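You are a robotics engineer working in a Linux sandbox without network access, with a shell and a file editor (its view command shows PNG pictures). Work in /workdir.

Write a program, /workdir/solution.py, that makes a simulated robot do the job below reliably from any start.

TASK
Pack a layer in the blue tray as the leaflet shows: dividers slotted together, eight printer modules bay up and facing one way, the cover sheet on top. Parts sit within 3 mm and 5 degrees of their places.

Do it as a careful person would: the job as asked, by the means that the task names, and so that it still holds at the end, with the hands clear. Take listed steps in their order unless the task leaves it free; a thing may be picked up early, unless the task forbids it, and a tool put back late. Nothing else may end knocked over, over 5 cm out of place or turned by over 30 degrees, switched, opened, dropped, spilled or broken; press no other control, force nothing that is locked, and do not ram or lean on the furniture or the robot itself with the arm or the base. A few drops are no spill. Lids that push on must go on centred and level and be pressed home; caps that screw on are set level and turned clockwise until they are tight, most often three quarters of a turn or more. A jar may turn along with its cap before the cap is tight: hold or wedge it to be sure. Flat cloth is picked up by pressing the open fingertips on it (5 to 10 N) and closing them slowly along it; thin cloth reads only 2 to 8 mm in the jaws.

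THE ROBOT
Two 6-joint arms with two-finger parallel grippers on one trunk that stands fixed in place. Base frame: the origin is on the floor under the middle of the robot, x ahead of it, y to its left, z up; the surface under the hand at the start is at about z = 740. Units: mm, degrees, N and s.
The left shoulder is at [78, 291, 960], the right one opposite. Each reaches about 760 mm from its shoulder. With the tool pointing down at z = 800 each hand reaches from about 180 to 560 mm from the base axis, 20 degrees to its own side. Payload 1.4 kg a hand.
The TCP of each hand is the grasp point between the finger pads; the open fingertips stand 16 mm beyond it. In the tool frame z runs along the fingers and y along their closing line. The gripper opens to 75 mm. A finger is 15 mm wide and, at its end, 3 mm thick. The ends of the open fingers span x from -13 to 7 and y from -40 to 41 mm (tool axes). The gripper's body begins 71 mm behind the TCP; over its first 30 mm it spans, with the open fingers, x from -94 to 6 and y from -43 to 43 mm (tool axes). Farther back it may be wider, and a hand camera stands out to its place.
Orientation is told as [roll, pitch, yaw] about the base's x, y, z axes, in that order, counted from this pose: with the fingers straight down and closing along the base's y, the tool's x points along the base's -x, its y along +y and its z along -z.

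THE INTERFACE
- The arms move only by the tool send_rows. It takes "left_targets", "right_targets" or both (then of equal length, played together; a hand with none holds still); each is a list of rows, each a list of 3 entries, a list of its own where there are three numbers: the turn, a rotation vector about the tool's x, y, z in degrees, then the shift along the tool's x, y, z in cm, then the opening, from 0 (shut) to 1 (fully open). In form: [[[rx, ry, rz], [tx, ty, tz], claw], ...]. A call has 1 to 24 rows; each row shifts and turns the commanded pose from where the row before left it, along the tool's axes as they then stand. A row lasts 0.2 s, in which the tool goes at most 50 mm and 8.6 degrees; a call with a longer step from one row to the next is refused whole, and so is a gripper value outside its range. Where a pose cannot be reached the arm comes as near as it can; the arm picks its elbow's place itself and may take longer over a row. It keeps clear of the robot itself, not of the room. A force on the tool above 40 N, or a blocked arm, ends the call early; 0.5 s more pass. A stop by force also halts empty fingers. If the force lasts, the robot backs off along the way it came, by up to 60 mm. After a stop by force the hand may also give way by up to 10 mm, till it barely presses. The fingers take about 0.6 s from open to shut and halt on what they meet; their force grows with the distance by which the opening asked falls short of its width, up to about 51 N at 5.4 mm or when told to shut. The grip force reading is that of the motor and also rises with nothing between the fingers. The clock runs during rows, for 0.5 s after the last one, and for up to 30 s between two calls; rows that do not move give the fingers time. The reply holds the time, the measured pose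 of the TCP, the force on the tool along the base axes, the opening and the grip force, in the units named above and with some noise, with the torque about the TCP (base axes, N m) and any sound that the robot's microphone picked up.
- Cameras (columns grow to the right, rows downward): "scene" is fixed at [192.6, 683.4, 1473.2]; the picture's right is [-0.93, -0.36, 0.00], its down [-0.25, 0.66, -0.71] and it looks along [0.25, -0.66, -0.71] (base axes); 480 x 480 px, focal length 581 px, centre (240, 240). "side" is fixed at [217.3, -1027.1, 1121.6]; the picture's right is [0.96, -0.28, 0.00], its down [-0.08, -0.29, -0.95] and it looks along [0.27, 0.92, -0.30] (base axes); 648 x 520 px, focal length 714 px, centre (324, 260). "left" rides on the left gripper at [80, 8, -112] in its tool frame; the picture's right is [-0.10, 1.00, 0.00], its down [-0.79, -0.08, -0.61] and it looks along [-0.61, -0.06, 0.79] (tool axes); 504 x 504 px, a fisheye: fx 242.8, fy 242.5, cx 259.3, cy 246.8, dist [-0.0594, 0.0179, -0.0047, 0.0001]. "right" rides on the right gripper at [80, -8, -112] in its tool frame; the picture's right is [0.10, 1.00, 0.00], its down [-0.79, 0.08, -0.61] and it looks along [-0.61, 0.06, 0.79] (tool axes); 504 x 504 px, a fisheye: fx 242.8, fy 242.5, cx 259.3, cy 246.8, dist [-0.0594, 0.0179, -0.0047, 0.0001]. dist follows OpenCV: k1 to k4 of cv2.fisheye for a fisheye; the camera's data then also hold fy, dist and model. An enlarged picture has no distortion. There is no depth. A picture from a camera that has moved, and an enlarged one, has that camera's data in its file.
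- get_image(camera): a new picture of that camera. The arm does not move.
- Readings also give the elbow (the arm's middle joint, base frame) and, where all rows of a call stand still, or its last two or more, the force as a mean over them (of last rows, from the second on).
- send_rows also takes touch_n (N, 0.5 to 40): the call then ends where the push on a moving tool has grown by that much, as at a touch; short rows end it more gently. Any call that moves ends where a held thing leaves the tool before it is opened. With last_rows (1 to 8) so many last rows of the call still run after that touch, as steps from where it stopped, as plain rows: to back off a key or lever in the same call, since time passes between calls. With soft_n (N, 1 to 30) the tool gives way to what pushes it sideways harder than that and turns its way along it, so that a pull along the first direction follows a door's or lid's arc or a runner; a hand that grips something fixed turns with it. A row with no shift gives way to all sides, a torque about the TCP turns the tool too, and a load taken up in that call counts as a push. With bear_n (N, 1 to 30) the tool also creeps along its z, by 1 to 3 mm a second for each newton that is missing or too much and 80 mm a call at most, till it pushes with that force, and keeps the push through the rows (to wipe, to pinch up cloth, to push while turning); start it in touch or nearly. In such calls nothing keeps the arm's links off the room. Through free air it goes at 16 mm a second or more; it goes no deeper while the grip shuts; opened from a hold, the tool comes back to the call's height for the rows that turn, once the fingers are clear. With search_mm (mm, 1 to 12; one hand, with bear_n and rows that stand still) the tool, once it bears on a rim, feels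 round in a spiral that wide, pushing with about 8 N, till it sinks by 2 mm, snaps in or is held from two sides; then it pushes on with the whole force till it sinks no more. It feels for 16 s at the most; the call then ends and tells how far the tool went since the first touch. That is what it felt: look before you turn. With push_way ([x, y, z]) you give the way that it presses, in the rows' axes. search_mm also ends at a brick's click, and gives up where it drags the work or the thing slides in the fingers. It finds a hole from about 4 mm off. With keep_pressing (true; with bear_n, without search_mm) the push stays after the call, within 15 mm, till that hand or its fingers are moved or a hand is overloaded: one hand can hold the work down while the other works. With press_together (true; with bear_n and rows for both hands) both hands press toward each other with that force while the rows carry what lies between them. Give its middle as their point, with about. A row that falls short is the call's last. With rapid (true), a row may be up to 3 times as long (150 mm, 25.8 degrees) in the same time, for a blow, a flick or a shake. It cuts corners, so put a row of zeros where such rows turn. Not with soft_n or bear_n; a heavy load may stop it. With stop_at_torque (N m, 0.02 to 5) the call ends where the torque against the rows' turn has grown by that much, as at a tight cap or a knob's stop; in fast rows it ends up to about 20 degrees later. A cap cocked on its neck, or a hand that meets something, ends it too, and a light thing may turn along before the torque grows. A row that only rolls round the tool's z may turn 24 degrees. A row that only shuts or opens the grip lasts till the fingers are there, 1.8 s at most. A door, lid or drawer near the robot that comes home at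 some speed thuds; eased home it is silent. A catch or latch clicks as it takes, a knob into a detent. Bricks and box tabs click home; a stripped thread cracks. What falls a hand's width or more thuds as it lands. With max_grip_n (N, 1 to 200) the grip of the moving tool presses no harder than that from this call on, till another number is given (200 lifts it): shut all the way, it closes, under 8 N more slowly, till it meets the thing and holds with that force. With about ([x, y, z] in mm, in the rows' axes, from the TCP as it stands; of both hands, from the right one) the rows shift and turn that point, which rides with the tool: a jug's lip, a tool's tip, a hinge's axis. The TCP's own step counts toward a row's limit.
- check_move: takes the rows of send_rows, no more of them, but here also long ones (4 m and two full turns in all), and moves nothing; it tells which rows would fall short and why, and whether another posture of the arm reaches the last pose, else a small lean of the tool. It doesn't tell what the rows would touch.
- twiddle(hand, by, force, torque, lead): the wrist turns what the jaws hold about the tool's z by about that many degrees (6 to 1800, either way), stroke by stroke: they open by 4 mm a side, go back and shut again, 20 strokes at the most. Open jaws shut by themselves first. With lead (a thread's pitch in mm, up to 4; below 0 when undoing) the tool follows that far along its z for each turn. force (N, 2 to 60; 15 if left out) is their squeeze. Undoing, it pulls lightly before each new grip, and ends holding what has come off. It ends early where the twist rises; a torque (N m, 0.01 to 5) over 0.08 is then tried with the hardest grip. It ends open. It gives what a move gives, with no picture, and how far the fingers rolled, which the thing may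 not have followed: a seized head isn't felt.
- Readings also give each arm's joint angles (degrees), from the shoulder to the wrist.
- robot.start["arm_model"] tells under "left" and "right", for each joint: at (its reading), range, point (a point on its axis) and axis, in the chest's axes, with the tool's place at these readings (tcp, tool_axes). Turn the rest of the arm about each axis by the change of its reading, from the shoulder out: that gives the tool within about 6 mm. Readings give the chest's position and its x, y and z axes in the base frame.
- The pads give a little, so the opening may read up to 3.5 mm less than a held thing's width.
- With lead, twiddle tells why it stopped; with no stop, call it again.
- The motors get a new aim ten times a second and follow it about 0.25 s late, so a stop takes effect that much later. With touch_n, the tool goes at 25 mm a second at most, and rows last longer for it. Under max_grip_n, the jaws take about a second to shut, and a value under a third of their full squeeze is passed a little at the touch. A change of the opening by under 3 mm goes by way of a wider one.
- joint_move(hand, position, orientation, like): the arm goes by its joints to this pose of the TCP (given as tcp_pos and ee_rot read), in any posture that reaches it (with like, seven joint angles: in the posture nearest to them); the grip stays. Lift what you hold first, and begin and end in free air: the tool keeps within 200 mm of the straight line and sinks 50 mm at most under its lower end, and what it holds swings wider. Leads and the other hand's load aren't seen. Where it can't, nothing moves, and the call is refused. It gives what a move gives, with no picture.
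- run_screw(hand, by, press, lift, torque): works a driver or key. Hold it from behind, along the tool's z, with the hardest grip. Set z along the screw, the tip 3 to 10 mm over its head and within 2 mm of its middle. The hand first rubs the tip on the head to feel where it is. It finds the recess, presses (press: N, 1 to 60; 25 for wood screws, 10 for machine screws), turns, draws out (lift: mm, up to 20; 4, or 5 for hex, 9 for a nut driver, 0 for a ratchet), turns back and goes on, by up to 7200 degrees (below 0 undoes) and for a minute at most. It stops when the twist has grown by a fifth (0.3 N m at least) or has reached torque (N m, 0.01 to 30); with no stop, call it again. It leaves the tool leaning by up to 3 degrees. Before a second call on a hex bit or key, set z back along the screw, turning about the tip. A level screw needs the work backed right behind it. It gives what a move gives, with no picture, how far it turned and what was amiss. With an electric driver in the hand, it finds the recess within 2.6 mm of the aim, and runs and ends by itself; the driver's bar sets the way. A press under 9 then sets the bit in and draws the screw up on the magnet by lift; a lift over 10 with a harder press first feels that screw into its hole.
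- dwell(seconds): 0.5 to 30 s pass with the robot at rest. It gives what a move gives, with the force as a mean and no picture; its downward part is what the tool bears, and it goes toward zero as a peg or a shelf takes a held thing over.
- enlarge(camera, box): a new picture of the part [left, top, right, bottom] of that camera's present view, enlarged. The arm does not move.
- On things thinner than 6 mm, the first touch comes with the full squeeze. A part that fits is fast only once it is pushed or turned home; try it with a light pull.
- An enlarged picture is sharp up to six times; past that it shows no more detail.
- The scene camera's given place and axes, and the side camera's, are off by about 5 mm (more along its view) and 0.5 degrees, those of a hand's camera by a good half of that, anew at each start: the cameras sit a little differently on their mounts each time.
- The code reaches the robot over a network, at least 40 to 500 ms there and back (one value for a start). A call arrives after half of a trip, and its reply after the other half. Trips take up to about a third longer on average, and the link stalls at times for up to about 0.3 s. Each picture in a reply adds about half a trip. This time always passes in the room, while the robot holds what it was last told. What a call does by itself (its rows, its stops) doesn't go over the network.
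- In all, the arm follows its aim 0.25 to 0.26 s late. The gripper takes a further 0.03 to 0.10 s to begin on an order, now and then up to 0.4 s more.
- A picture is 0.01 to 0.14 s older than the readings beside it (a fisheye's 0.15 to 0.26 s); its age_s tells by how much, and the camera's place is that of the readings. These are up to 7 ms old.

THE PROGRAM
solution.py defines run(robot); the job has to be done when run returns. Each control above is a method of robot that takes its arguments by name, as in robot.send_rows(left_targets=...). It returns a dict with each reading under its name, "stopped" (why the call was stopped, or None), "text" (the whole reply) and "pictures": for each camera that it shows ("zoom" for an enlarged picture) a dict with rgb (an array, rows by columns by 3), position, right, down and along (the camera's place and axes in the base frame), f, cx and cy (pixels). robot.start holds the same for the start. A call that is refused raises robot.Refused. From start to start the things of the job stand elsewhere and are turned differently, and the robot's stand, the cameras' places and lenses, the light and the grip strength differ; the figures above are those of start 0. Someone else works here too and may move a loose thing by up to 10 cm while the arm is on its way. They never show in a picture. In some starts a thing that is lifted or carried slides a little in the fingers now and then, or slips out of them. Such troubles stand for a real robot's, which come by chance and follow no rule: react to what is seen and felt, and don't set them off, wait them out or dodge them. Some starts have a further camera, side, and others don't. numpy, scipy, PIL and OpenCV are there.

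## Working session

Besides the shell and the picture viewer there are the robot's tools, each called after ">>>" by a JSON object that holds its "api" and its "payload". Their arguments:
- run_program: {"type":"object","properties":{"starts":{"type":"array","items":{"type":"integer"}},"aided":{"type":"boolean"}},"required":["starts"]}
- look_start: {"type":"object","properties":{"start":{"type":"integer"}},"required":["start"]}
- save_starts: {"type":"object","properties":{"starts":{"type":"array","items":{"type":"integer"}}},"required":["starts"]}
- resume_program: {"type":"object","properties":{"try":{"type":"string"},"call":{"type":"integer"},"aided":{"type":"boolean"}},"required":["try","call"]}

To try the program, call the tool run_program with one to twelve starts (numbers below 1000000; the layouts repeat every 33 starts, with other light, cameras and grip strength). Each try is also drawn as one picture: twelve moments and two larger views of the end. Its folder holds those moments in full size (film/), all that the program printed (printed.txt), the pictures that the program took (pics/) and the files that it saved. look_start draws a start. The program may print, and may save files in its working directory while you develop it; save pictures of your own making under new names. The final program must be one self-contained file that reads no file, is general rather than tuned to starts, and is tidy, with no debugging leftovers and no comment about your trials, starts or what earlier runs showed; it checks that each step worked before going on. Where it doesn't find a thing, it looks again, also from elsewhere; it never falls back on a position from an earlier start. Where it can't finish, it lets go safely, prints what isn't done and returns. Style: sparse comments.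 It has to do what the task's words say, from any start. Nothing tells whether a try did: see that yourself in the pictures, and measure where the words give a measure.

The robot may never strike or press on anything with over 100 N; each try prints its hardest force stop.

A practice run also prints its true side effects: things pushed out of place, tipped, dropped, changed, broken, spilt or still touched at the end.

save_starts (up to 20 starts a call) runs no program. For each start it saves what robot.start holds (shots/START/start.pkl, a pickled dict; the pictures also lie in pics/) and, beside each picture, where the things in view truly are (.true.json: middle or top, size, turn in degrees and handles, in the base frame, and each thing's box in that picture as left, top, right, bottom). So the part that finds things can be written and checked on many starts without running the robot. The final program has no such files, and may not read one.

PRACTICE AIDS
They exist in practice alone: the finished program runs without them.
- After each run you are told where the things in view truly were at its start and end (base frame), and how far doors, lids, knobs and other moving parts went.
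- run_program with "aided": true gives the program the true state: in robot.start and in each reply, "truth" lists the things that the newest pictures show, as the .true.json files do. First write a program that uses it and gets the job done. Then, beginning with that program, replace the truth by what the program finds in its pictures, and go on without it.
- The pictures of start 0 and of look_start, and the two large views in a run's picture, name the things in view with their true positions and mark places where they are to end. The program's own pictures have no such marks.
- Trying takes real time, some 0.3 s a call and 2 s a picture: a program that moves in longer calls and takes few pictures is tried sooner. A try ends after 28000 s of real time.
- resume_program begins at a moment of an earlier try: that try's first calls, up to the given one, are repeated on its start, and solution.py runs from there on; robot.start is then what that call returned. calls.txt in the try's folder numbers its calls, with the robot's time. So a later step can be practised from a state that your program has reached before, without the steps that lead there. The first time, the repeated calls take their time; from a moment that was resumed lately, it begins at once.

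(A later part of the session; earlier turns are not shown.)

View /workdir/m.png

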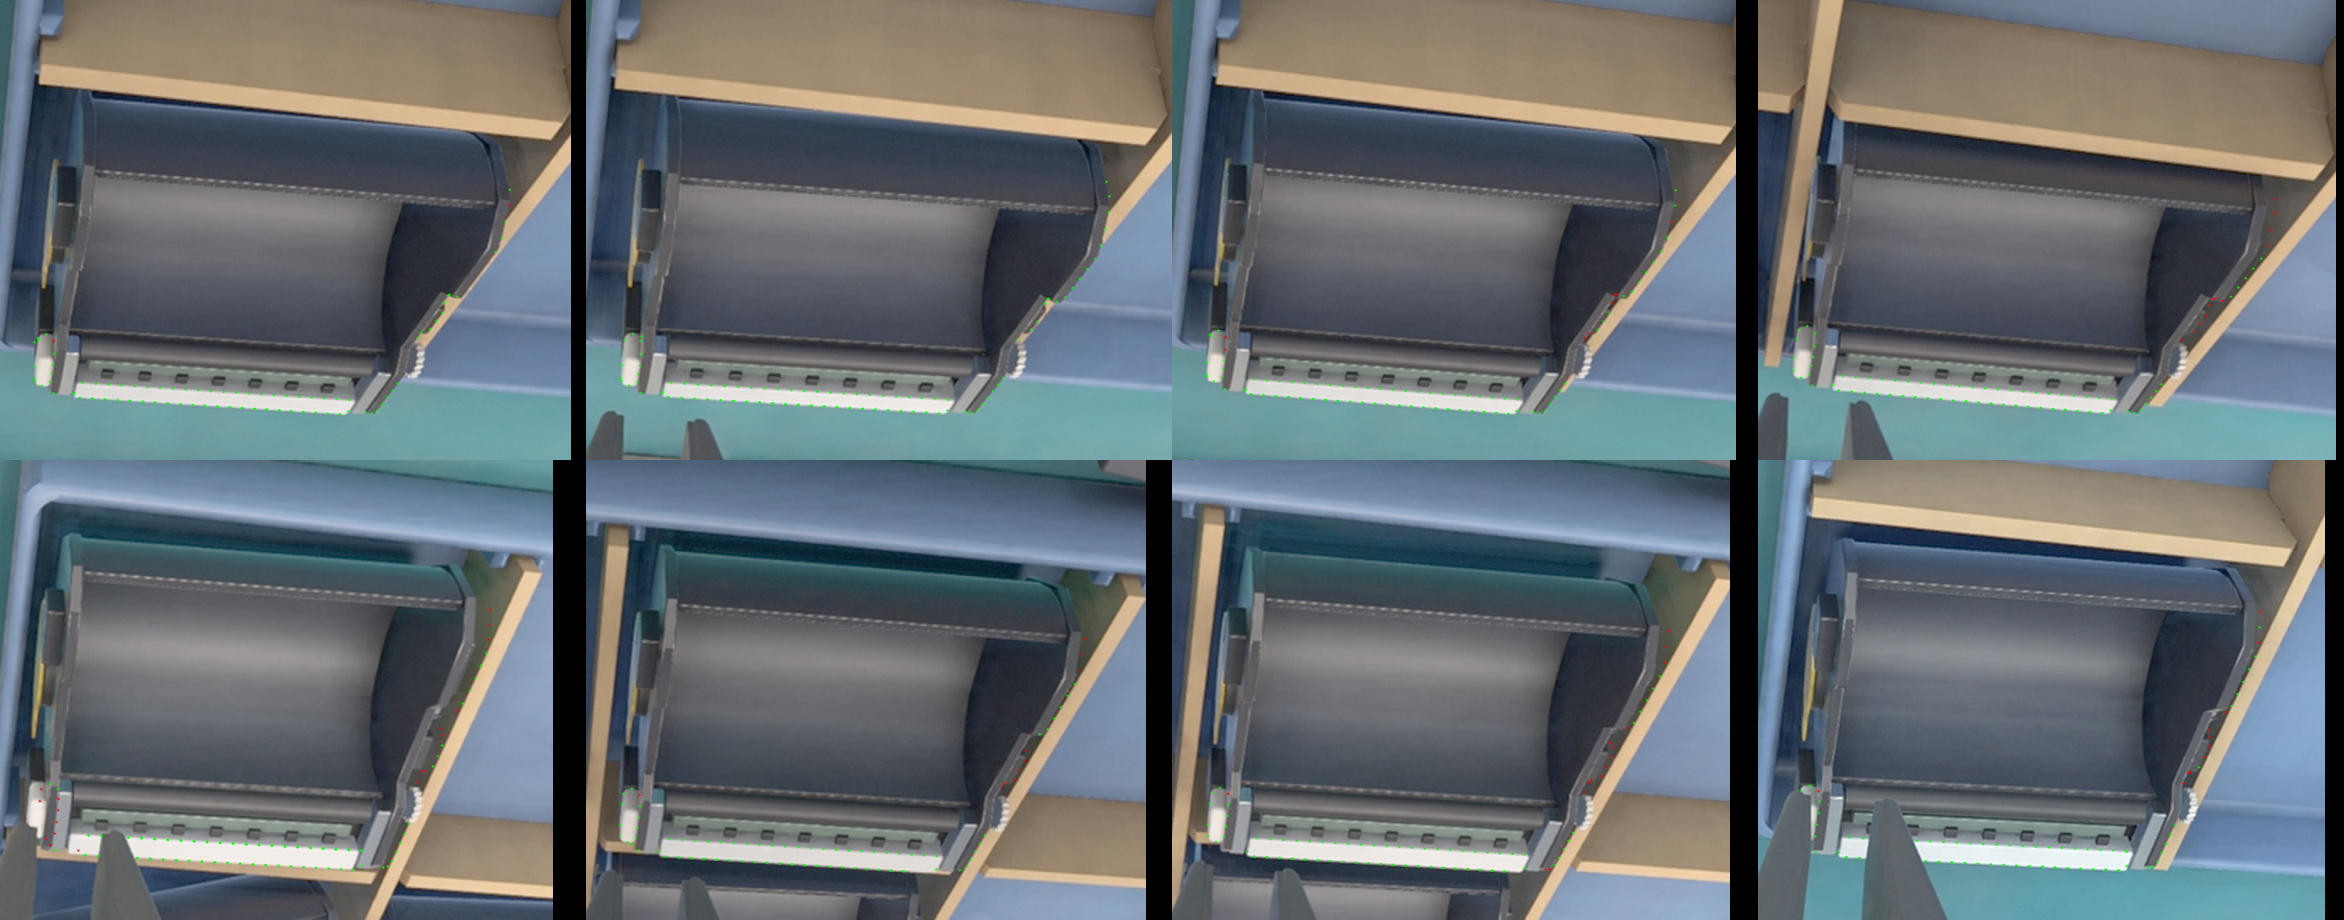

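```bash
cd /workdir; ls -la . dev; wc -l dev/*.py; cat build.py; cat dev/log.py
```

```text
.:
total 7984
drwxr-xr-x  9 agent agent    4096 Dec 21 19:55 .
drwxr-xr-x 22 root  root     4096 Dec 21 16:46 ..
-rw-r--r--  1 agent agent     784 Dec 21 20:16 build.py
drwxr-xr-x  2 agent agent    4096 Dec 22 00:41 dev
drwxr-xr-x  2 agent agent    4096 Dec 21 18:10 dev_old
drwxr-xr-x  2 agent agent    4096 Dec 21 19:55 dev_v2
-rw-r--r--  1 agent agent  139985 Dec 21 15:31 layouts.png
-rw-r--r--  1 agent agent 2386049 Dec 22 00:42 m.png
-rw-r--r--  1 agent agent 2713102 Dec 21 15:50 m2.png
-rw-r--r--  1 agent agent 2723937 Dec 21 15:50 m3.png
-rw-r--r--  1 agent agent     643 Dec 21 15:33 mont.py
drwxr-xr-x  2 agent agent    4096 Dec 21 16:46 pics
drwxr-xr-x 48 agent agent    4096 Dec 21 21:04 runs
drwxr-xr-x 35 agent agent    4096 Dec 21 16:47 shots
-rw-r--r--  1 agent agent  100225 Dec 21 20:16 solution.py
drwxr-xr-x  3 agent agent    4096 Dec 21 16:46 start0
-rw-r--r--  1 agent agent   45785 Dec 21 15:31 truth.txt
-rw-r--r--  1 agent agent     729 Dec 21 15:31 truthtab.py

dev:
total 2556
drwxr-xr-x 2 agent agent    4096 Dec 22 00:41 .
drwxr-xr-x 9 agent agent    4096 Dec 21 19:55 ..
-rw-r--r-- 1 agent agent   16040 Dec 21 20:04 arm.py
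-rw-r--r-- 1 agent agent    5021 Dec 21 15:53 ba_mod.py
-rw-r--r-- 1 agent agent    1722 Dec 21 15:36 base0.py
-rw-r--r-- 1 agent agent    2108 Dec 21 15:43 base1.py
-rw-r--r-- 1 agent agent    1661 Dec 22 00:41 cellfit.py
-rw-r--r-- 1 agent agent    2845 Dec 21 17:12 dbg.py
-rw-r--r-- 1 agent agent    9034 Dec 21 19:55 eyes.py
-rw-r--r-- 1 agent agent    4570 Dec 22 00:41 find.py
-rw-r--r-- 1 agent agent    5929 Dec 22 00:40 fitmod.py
-rw-r--r-- 1 agent agent     813 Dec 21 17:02 fstat.py
-rw-r--r-- 1 agent agent 2261614 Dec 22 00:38 idx.pkl
-rw-r--r-- 1 agent agent    9521 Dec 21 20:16 job.py
-rw-r--r-- 1 agent agent     863 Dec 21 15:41 k0.py
-rw-r--r-- 1 agent agent    6382 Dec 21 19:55 kin.py
-rw-r--r-- 1 agent agent   49243 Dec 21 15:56 kinerr.pkl
-rw-r--r-- 1 agent agent    1299 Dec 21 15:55 kinerr.py
-rw-r--r-- 1 agent agent    2174 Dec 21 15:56 kinfit.py
-rw-r--r-- 1 agent agent     315 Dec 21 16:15 layouts.py
-rw-r--r-- 1 agent agent    4841 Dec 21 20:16 log.py
-rw-r--r-- 1 agent agent    4713 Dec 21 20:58 mock.py
-rw-r--r-- 1 agent agent     770 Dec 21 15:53 modposes.pkl
-rw-r--r-- 1 agent agent   18175 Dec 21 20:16 modules.py
-rw-r--r-- 1 agent agent     516 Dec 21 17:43 mv.py
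-rw-r--r-- 1 agent agent   69599 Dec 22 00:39 pairs.pkl
-rw-r--r-- 1 agent agent    2283 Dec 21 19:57 plan0.py
-rw-r--r-- 1 agent agent    2435 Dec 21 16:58 refine.py
-rw-r--r-- 1 agent agent    5190 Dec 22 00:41 shapes.py
-rw-r--r-- 1 agent agent   14159 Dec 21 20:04 strips.py
-rw-r--r-- 1 agent agent    2014 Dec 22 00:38 t.py
-rw-r--r-- 1 agent agent    1830 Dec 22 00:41 th.pkl
-rw-r--r-- 1 agent agent   12632 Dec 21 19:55 vis.py
-rw-r--r-- 1 agent agent    3018 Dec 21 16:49 x1.py
-rw-r--r-- 1 agent agent     999 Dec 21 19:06 x3.py
   327 dev/arm.py
    62 dev/ba_mod.py
    32 dev/base0.py
    39 dev/base1.py
    25 dev/cellfit.py
    46 dev/dbg.py
   175 dev/eyes.py
    74 dev/find.py
    84 dev/fitmod.py
    15 dev/fstat.py
   203 dev/job.py
    19 dev/k0.py
   200 dev/kin.py
    23 dev/kinerr.py
    34 dev/kinfit.py
     8 dev/layouts.py
    83 dev/log.py
    65 dev/mock.py
   315 dev/modules.py
    16 dev/mv.py
    40 dev/plan0.py
    41 dev/refine.py
    85 dev/shapes.py
   254 dev/strips.py
    32 dev/t.py
   260 dev/vis.py
    49 dev/x1.py
    18 dev/x3.py
  2624 total
"""python build.py [final] [state=path] [extra=file]"""
import sys,re,base64
final='final' in sys.argv;opt=dict(a.split('=') for a in sys.argv[1:] if '=' in a)
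out=[] if final else [open('dev/log.py').read()]
if 'state' in opt: out.append('_STATE = %r\n'%base64.b64encode(open(opt['state'],'rb').read()))
for p in ['kin','vis','shapes','arm','find','eyes','strips','modules','job']+([opt['extra']] if 'extra' in opt else []):
    L=[]
    for l in open(f'dev/{p}.py').read().split('\n'):
        if l.endswith('# dev') and (final or re.match(r'from \w+ import \*',l)): continue
        if l.endswith('  # final'):
            if not final: continue
            l=l[:-9]
        L.append(l)
    out.append('\n'.join(L).strip('\n')+'\n')
open('solution.py','w').write('\n\n'.join(out))
import pickle, os, time as _time
import numpy as np, cv2
np.set_printoptions(precision=2, suppress=True, linewidth=200)
_DEV = dict(n=0, robot=None, calls=0, clock=0, t0=_time.time(), truth=None)
def note(*a):
    with open('log.txt', 'a') as f:
        print('[%d %.0f]' % (_DEV['calls'], _DEV['clock']), *[round(x, 2) if isinstance(x, float) else x for x in a], file=f)
class Spy:
    def __init__(s, r): s._r = r; _DEV['start'] = r.start; s.start = r.start; s.Refused = r.Refused; _DEV['truth'] = r.start.get('truth')
    def __getattr__(s, k):
        f = getattr(s._r, k)
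        def call(**a):
            _DEV['calls'] += 1
            r = f(**a); _DEV['clock'] = r.get('clock', _DEV['clock'])
            if r.get('truth'): _DEV['truth'] = r['truth']
            if 'sound' in r.get('text', '').lower() or 'thud' in r.get('text', '') : note('SOUND', [l for l in r['text'].splitlines() if 'sound' in l.lower() or 'thud' in l])
            return r
        return call
def keep(tag, views, bodies, before, free, measured, radii, **state):
    os.makedirs('looks', exist_ok=True); _DEV['n'] += 1
    allb = []
    for b in list(bodies) + [v.camera for v in views] + list(free):
        for c in b.lineage():
            if c not in allb: allb.append(c)
    pics = [dict(v.pic, cam=allb.index(v.camera), mat=v.mat, rgb=cv2.imencode('.jpg', np.asarray(v.pic['rgb'])[..., ::-1], [1, 98, cv2.IMWRITE_JPEG_SAMPLING_FACTOR, cv2.IMWRITE_JPEG_SAMPLING_FACTOR_444])[1]) for v in views]
    B = [dict(name=NAMES.get(id(b.shape)), pose=b.pose, before=before.get(b, b.pose), on=allb.index(b.on) if b.on else None, sigma=free.get(b), measured=b in measured, drawn=b in bodies) for b in allb]
    pickle.dump(dict(tag=tag, pics=pics, bodies=B, radii=radii, truth=_DEV['truth'], call=_DEV['calls'], **state), open('looks/%03d_%s.pkl' % (_DEV['n'], tag), 'wb'))
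    return _DEV['n']
def trace(*a):
    with open('moves.pkl', 'ab') as f: pickle.dump(a, f)
def truths(name): return [t for t in _DEV['truth'] or [] if name in t['name']]
def _T(t): return frame(t['centre'], rz(t['yaw']))
def versus(b, name):
    ts = truths(name)
    if not ts: return ''
    W = b.world; t = min(ts, key=lambda t: np.linalg.norm(W[:3, 3] - t['centre']))
    return 'vs truth %s yaw %.1f tilt %s' % (W[:3, 3] - t['centre'], (yaw_of(W) - t['yaw'] + 90) % 180 - 90, t['tilt'])
def in_tray(name):
    tr = truths('layer tray')
    if not tr: return ''
    T = frame(np.subtract(tr[0]['centre'], [0, 0, 11]), rz(tr[0]['yaw'] % 180 - 180))
    return ' '.join('%s/%d/%d' % (apply(inv(T), t['centre']).round(0), wrap(t['yaw'] - yaw_of(T)), t['tilt']) for t in truths(name) if np.all(np.abs(apply(inv(T), t['centre'])[:2]) < (175, 80)))
def dev_go_on(job):
    try: job.persist(job.withdraw); return True
    except Trouble: return False
_STATE = None
def save_state(job, i):
    table = []; ids = {}
    def enc(o):
        if isinstance(o, Shape): return ('@shape', NAMES[id(o)])
        if o is job.robot: return ('@robot',)
        if isinstance(o, View): return ('@view', o.mat)
        if isinstance(o, (Body, Arm, Scene)):
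            if id(o) not in ids:
                ids[id(o)] = k = len(table); table.append(None)
                table[k] = (type(o).__name__, {a: enc(v) for a, v in vars(o).items() if a != 'reply'})
            return ('@obj', ids[id(o)])
        if isinstance(o, (list, tuple)): return [enc(v) for v in o]
        if isinstance(o, dict): return {k: enc(v) for k, v in o.items()}
        return o
    enc(job); os.makedirs('states', exist_ok=True)
    import zlib
    lens = {a.side: {k: v for k, v in a.lens.pic.items() if k != 'rgb'} for a in job.arms}
    open('states/%02d_call%d.z' % (i, _DEV['calls']), 'wb').write(zlib.compress(pickle.dumps((i, table, lens))))
def load_state(robot):
    import zlib, base64
    i, table, lens = pickle.loads(zlib.decompress(base64.b64decode(_STATE)))
    objs = [object.__new__(globals()[n]) for n, _ in table]
    shapes = {v: next(o for o in list(globals().values()) + list(FINGERS.values()) if id(o) == k) for k, v in NAMES.items()}
    def dec(o):
        if isinstance(o, tuple): return shapes[o[1]] if o[0] == '@shape' else robot if o[0] == '@robot' else o[1] if o[0] == '@view' else objs[o[1]]
        if isinstance(o, list): return [dec(v) for v in o]
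        if isinstance(o, dict): return {k: dec(v) for k, v in o.items()}
        return o
    for o, (_, d) in zip(objs, table): vars(o).update({k: dec(v) for k, v in d.items()})
    for a in objs[0].arms: a.lens = View(dict(lens[a.side], rgb=np.zeros((504, 504, 3))), a.camera, a.lens)
    return objs[0], i
def dev_begin(robot):
    if _STATE: return load_state(robot)
    return Job(robot), 0
def dev_crash():
    import traceback; note(traceback.format_exc()); print('CRASH', traceback.format_exc()[-300:])
def dev_skip(job, i): return False
```

```bash
cd /workdir; cat dev/modules.py
```

```text
from strips import *  # dev

CELLS = [frame([x, y, 20]) for y in (35, -35) for x in (123, 41, -41, -123)]
TIPPED = frame([0, 2, -16], rx(-26)) @ frame([0, -8, 16])
LOOKOUTS = ((430, 190), (660, 150), (330, -60), (280, 250), (620, 350), (620, -10), (430, 380), (240, 60))
FLOOR_MIDDLE, FLOOR_REACH, FLOOR_CELL = np.array([500.0, 50.0]), 550, 5.0
# The walls of a module that can be pinched: the way each faces, its distance from the middle, its thickness, its cost.
WALLS = ((0, 33.0, 3.5, 0), (180, 33.0, 3.5, 0), (90, 18.0, 15.0, 3), (270, 28.0, 1.6, 8))

Grip = collections.namedtuple("Grip", "held taken thickness cost")
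Move = collections.namedtuple("Move", "cost arm module grip")


def module_grips(height, leans):
    """Pinches of a wall, as held and as taken: taken at a lean, the module swings into line as the fingers shut."""
    grips = []
    for wall, heading, tilt, lean in itertools.product(WALLS, (1, -1), (-15, 0, 10, 20, 30, 38, 44, 49), leans):
        angle, distance, thickness, cost = wall
        along = -9.5 * math.cos(math.radians(angle)) - heading * (4.3 - 0.215 * tilt)
        tip = frame(R=rz(angle)) @ frame([distance, along, height - 2 * (thickness != 3.5)])
        tool = pinch([0, 0, 0], 90 * heading, tilt)
        cost += 0.1 * abs(tilt - 10) + 0.5 * max(tilt - 38, 0) + 0.5 * lean
        grips.append(Grip(tip @ tool, tip @ frame([0, 0, -lean / 14], ry(lean)) @ tool, thickness, cost))
    return grips


CELL_GRIPS, RELAY_GRIPS = module_grips(4, (0,)), module_grips(2, (0, 15, 30, 42, 52, 60))


def hand_points(opening):
    """Points on the fingers, the hand's body and its camera."""
    rings = ((16, -7, 3), (3, -18, 5), (-10, -30, 8), (-32, -50, 17), (-60, -94, 27))
    points = [box((back, (back + 5) / 2, 5), np.outer((-1, 1), (opening / 2, opening / 2 + thick)).ravel(), (z,))
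              for z, back, thick in rings]
    body = [box((-96, -44, 8), (-50, 0, 50), (-66, -100)), box((-82, -6), (-38, 38), (-170, -240)),
            box((40, 72, 100), (-22, 22), (-134, -106))]
    return np.vstack(points + body)


class Modules(Dividers):
    """Brings the modules to their cells, by way of a free spot on the table where one grip cannot do it."""

    def __init__(self, robot):
        super().__init__(robot)
        self.packed = {}
        size = round(2 * FLOOR_REACH / FLOOR_CELL) + 1
        self.floor, self.mapped = np.zeros((2, size, size), np.uint8)
        self.headroom = np.full((size, size), 99.0)

    @property
    def modules(self):
        return [b for b in self.things if b.shape is MODULE]

    @property
    def loose(self):
        return [b for b in self.modules if b not in self.packed.values()]

    def grid(self, points):
        index = np.round((points[..., :2] - FLOOR_MIDDLE + FLOOR_REACH) / FLOOR_CELL).astype(int)
        return tuple(np.clip(index, 0, len(self.floor) - 1).T[::-1])

    def map_floor(self, arm, view):
        """Notes where the table is bare, and how far each spot is from tall things at the back of it."""
        maps, _ = overhead(view, arm.riders, FLOOR_MIDDLE, FLOOR_REACH, TABLE, FLOOR_CELL)
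        self.floor |= maps["mat"] + maps["tan"] + maps["blue"] > 0.6
        self.mapped |= maps["seen"] > 0
        for module in self.modules:
            row, column = self.grid(module.world[:3, 3])
            cv2.circle(self.floor, (int(column), int(row)), 10, 1, -1)
        tall = cv2.morphologyEx(self.mapped & (1 - self.floor), cv2.MORPH_OPEN, np.ones((8, 8), np.uint8))
        tall[:, :self.grid(self.tray.pose[:3, 3])[1]] = 0
        self.headroom = np.minimum(cv2.distanceTransform(1 - tall, cv2.DIST_L2, 3), 20) * FLOOR_CELL

    def sight_module(self, arm, module):
        """Fits a module that rests upright or tipped on its head; tells whether it is there."""
        view = arm.picture(module.corners, 0.08)
        upright = level(module.world, TABLE + 17 + 4 * (module.on is not None))
        other = upright @ (TIPPED if module.world[2, 2] > 0.97 else frame([0, -2, 0]))
        guesses = [module.pose] + [module.pose @ inv(module.world) @ T for T in (other, upright)]
        return self.choose([view], module, guesses, {module: (8, 8, 4, 6, 5, 8)}, (12,) + NEAR, 0.6, 0.82, "module")

    def survey(self, places=(), least=1):
        """Looks for the loose modules afresh, from one place after another till all are accounted for."""
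        lost = [b for b in self.loose if b not in (self.left.held, self.right.held)]
        self.things = [b for b in self.things if b not in lost]
        for count, (x, y) in enumerate([*places, *LOOKOUTS], 1):
            arm = self.left if y > -20 else self.right
            self.vantage(arm, np.array([x, y, TABLE]), 360, 58)
            view = arm.picture()
            for merit, T in self.search(arm, view, MODULE, TABLE + 30, (x, y), 290, 12):
                sight = apply(inv(arm.camera.world), T[:3, 3])
                new = all(np.linalg.norm(b.world[:3, 3] - T[:3, 3]) > 45 for b in self.modules)
                if merit > 0.25 and new and np.abs(sight[:2]).max() < 1.15 * sight[2] and T[1, 3] > self.tray.pose[1, 3] - 330:
                    module = Body(MODULE, T)
                    found = self.sight_module(arm, module)
                    note("candidate", merit, T[:2, 3], found, module.score, math.degrees(math.acos(module.pose[2, 2])), versus(module, "printer"))  # dev
                    if found and all(np.linalg.norm(b.world[:3, 3] - module.pose[:3, 3]) > 40 for b in self.modules):
                        self.things.append(module)
            self.map_floor(arm, view)
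            if len(self.modules) >= len(CELLS) and count >= least:
                return

    def obstacles(self, *ignored):
        bodies = [b for b in self.things if b not in ignored and b.on not in (self.left.hand, self.right.hand)]
        frames = np.array([inv(b.world @ frame(b.shape.bounds.mean(0))) for b in bodies] + [np.eye(4)])
        return frames, np.array([np.ptp(b.shape.bounds, axis=0) / 2 for b in bodies] + [(2000, 2000, TABLE)])

    def around(self, module, in_tray):
        """What the hand has to keep clear of when it takes or leaves a module."""
        return self.obstacles(module, *[b for b in self.things if in_tray and b.shape in (TRAY, LONG, SHORT)])

    def strain(self, arm, T, opening, obstacles):
        """The cost of a tool pose, for nearness to the arm's limits and to other things."""
        if margin(ik(arm.side, T)) < 0:
            return np.inf
        points, (frames, halves) = apply(T, hand_points(opening)), obstacles
        local = points @ frames[:, :3, :3].transpose(0, 2, 1) + frames[:, None, :3, 3]
        clearance = (np.abs(local) - halves[:, None]).max(2).min()
        room = comfort(arm, T, arm.above(T)) if clearance > 2.5 else -1
        if room < 3.5:
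            return np.inf
        cramped = self.headroom[self.grid(points[points[:, 2] < TABLE + 125])].min() < 8
        return 0.8 * max(15 - room, 0) + 2 * max(8 - room, 0) + 2 * max(9 - clearance, 0) + 25 * cramped

    def endings(self, index, module=None):
        """The ways in which an arm can hold a module in a cell."""
        obstacles, cell = self.around(module, True), self.tray.pose @ CELLS[index]
        options = [(arm, grip) for arm in self.arms for grip in CELL_GRIPS]
        moves = [Move(grip.cost + self.strain(arm, cell @ grip.held, grip.thickness + 5, obstacles), arm, None, grip)
                 for arm, grip in options]
        return sorted((m for m in moves if m.cost < np.inf), key=lambda m: m.cost)

    def takings(self, module, pose, moves):
        """Those of the moves that can begin with the module at a pose, with that cost added."""
        obstacles, gap = self.around(module, module.on is self.tray), 10 if module.on is self.tray else 20
        moves = [m._replace(module=module, cost=m.cost + self.strain(m.arm, pose @ m.grip.taken, m.grip.thickness + gap, obstacles))
                 for m in moves]
        return sorted((m for m in moves if m.cost < np.inf), key=lambda m: m.cost)

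    def free_spots(self, module):
        """Bare places between the arms, the handiest first."""
        bare = cv2.distanceTransform(self.floor, cv2.DIST_L2, 3) * FLOOR_CELL
        points = box(np.arange(250, 560, 15), np.arange(-200, 330, 15), (TABLE + 16.5,))
        frames, halves = self.obstacles(module)
        local = points @ frames[:-1, :3, :3].transpose(0, 2, 1) + frames[:-1, None, :3, 3]
        room = np.linalg.norm(np.maximum(np.abs(local) - halves[:-1, None], 0)[..., :2], axis=2).min(0)
        cost = np.linalg.norm(points[:, :2] - [350, -20], axis=1) + 4 * np.maximum(75 - room, 0)
        spots = []
        for i in np.argsort(cost):
            if room[i] > 54 and bare[self.grid(points[i])] > 36 and all(np.linalg.norm(points[i] - s) > 50 for s in spots):
                spots.append(points[i])
        return spots[:8]

    def plan_relay(self, beginnings, endings):
        """The best of these moves of one module to a free spot from which one of the endings can take it."""
        module, best = beginnings[0].module, (np.inf, None, None)
        obstacles, probe = self.around(module, False), module.on
        module.on = None
        for rank, spot in enumerate(self.free_spots(module)):
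            for yaw in range(0, 360, 20):
                place = frame(spot, rz(yaw))
                onward = min([m.cost for m in self.takings(module, place, endings)] + [90 + abs(wrap(yaw + 70)) / 10]) + 1.5 * rank
                for move in beginnings:
                    if onward + move.cost < best[0]:
                        cost = onward + move.cost + self.strain(move.arm, place @ move.grip.held, move.grip.thickness + 12, obstacles)
                        best = min(best, (cost, move, place), key=lambda option: option[0])
        module.on = probe
        return best

    def plan_move(self, index):
        """The next move toward filling a cell, and the place where it leaves the module."""
        cell, misplaced = Body(None, CELLS[index], self.tray), self.packed.get(index)
        endings = self.endings(index, misplaced)
        if not endings:
            raise Trouble("a cell is out of reach")
        arm = next((arm for arm in self.arms if arm.held), None)
        if arm:
            move = Move(0, arm, arm.held, Grip(inv(arm.held.pose), None, arm.width, 0))
            if self.strain(arm, cell.world @ move.grip.held, arm.width + 5, self.around(arm.held, True)) < np.inf:
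                return move, cell
            direct, groups = [], [[move]]
        else:
            modules = [misplaced] if misplaced else self.loose
            direct = sorted((m for b in modules for m in self.takings(b, b.world, endings)[:1]), key=lambda m: m.cost)
            if direct and direct[0].cost < endings[0].cost + 25:
                return direct[0], cell
            options = [Move(grip.cost, arm, None, grip) for arm in self.arms for grip in RELAY_GRIPS]
            groups = sorted(filter(None, (self.takings(b, b.world, options)[:24] for b in modules)), key=lambda g: g[0].cost)
        for group in groups:
            cost, move, place = self.plan_relay(group, endings[:10])
            if direct and direct[0].cost < cost + 15:
                break
            if move:
                return move, Body(None, place)
        if direct:
            return direct[0], cell
        raise Trouble("no module can be brought to its cell")

    def pick_module(self, arm, module, grip):
        opening = grip.thickness + (10 if module.on else 20)
        arm.jaws(opening)
        for attempt in range(3):
            before = module.world
            arm.travel(arm.above(before @ grip.taken))
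            if module.on and not self.relocate(arm, self.tray, TABLE + 22) or not self.sight_module(arm, module):
                self.packed = {i: b for i, b in self.packed.items() if b is not module}
                self.survey([before[:2, 3]])
                raise Trouble("a module was not where it had been")
            note("   at module", untwist(inv(before) @ module.world), module.shares, versus(module, "printer"))  # dev
            if self.strain(arm, module.world @ grip.taken, opening, self.around(module, module.on is not None)) == np.inf:
                raise Trouble("a module needs another grip")
            if np.linalg.norm(untwist(inv(before) @ module.world)) < 12:
                break
        T = module.world @ grip.taken
        arm.line(lifted(T, 15))
        arm.trim(lifted(T, 15), gauge(TIPS, (2.5, 1.5 if module.on else 3, 3, 2, 2, 2)), 3)
        arm.line(T, step=6, free=False)
        arm.trim(T, gauge(TIPS, (2.5, 3, 1.3, 2, 2, 2)), 2, free=False)
        miss = untwist(inv(T) @ arm.pose) * [1, 0, 1, 0, 1, 0]
        arm.jaws(0)
        note("   gripped", arm.width, untwist(inv(T) @ arm.pose))  # dev
        if not 0.55 * grip.thickness < arm.width < grip.thickness + 4.5:
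            raise Trouble("a module was missed")
        self.packed = {i: b for i, b in self.packed.items() if b is not module}
        stood = inv(arm.pose) @ module.world
        arm.grasp(module, inv(grip.held @ twist(miss)))
        arm.line(lifted(arm.pose, 15), step=6, free=False)
        view = arm.picture(module.corners, 0.12)
        guesses = [between(module.pose, stood, s) for s in (0, 0.5, 1)]
        if not self.choose([view], module, guesses, {module: (4, 4, 4, 7, 7, 7)}, (12,) + NEAR, 0.55, 0.75, "held"):
            arm.line(arm.taken_at, step=6, free=False)
            arm.release(opening)
            module.pose = level(arm.taken_at @ stood, TABLE + 17)
            raise Trouble("a module does not sit in the fingers as it should")
        note("   held", untwist(grip.held @ module.pose), module.shares)  # dev

    def watch_module(self, arm, module, place):
        """The module's twist from its place, as a new picture shows it."""
        view = arm.picture()
        free = {self.tray: flat(3, 1), arm.hand: HAND_SIGMA} if place.on else {}
        if not self.choose([view], module, [module.pose], {module: (2, 2, 2, 3, 3, 3), **free}, NEAR[1:], 0.65, tag="watch"):
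            turns = [module.pose @ twist([0, 0, 0, a, b, 0]) for a, b in ((0, 0), (15, 0), (-15, 0), (0, 15), (0, -15))]
            if not self.choose([view], module, turns, {module: (5, 5, 5, 9, 9, 9), **free}, (12,) + NEAR, 0.5, 0.75, "slid"):
                raise Trouble("a module was lost from sight")
        note("   watch", untwist(inv(place.world) @ module.world), module.shares, self.tray.shares)  # dev
        return untwist(inv(place.world) @ module.world)

    def put_module(self, arm, place):
        module = arm.held
        away = module.pose[:3, :2].T @ (module.pose[:3, 3] - TIPS[:3, 3])

        def goal(height):
            return place.world @ frame([*(0.6 * away / np.linalg.norm(away)), height]) @ inv(module.pose)
        for attempt in range(3):
            before = place.world
            arm.travel(arm.above(goal(0)))
            if place.on and not self.relocate(arm, self.tray, TABLE + 22):
                self.look_for(arm, self.tray, TABLE + 22, "tray")
            elif np.linalg.norm(untwist(inv(before) @ place.world)) < 15:
                break
        self.watch_module(arm, module, place)
        if place.on:
            self.lower_into_cell(arm, module, place, goal)
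        else:
            arm.line(goal(12))
            arm.line(goal(-1), step=5, free=False)
        arm.release(arm.width + (6 if place.on else 12), place.on)
        arm.line(lifted(arm.pose, 14), step=5, free=False)
        arm.line(arm.above(arm.pose, 25), free=False)

    def lower_into_cell(self, arm, module, cell, goal):
        miss = np.full(6, 99.0)
        for attempt in range(4):
            if miss[2] > 8:
                arm.line(goal(28), step=8, free=not attempt)
                arm.trim(goal(28), gauge(module.pose, (1.2, 1.2, 3, 1.2, 1.2, 1.2)), 3)
            arm.line(goal(4), step=6, free=False)
            if self.watch_module(arm, module, cell)[2] < 12:
                arm.trim(goal(3), gauge(module.pose, (0.6, 0.7, 1.5, 1.0, 1.0, 1.0)), 3, free=False)
                arm.nudge(*self.lacking(arm, goal(-0.7), gauge(module.pose, (0.5, 0.6, 0.7, 1, 1, 1))), free=False)
            miss = self.watch_module(arm, module, cell)
            if np.linalg.norm(miss[:2]) < 1.5 + 0.2 * attempt and miss[2] < 2.5 and np.abs(miss[3:]).max() < 2.5:
                return
        if miss[2] > 8:
            raise Trouble("a module does not go into its cell")

    def lacking(self, arm, T, scale):
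        return scale @ untwist(inv(arm.pose) @ T), scale

    def sits_well(self, arm, index):
        """Looks at a packed module, and tells whether it sits in its place."""
        module = self.packed[index]
        views = [arm.lens, arm.picture(module.corners, 0.1)]
        free = {module: (3, 3, 2, 5, 4, 4), self.tray: flat(2, 0.7), arm.hand: HAND_SIGMA}
        seen = self.choose(views, module, [module.pose, CELLS[index], CELLS[index] @ TIPPED], free, NEAR, 0.5, 0.75, "packed")
        miss = untwist(inv(CELLS[index]) @ module.pose)
        note("   packed", index, seen, miss, module.shares, in_tray("printer"))  # dev
        return seen and np.linalg.norm(miss[:2]) < 2.2 and abs(miss[2]) < 2.5 and np.linalg.norm(miss[3:]) < 4

    def fill_cell(self, index):
        for attempt in range(6):
            if not self.loose and index not in self.packed:
                self.survey()
            move, place = self.plan_move(index)
            note("MOVE", index, move.arm.side, "cell" if place.on else "relay", move.cost, move.module.world[:3, 3], yaw_of(move.module.world), "grip", move.grip.thickness, move.grip.cost, place.world[:3, 3])  # dev
            print(move.arm.side[0] + ("c" if place.on else "r"), end=" ")  # dev
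            if move.arm.held is None:
                self.pick_module(move.arm, move.module, move.grip)
            self.put_module(move.arm, place)
            if place.on:
                self.packed[index] = move.module
                move.arm.picture()
                if self.sits_well(move.arm, index):
                    return
        raise Trouble("a module does not sit in its place")
```

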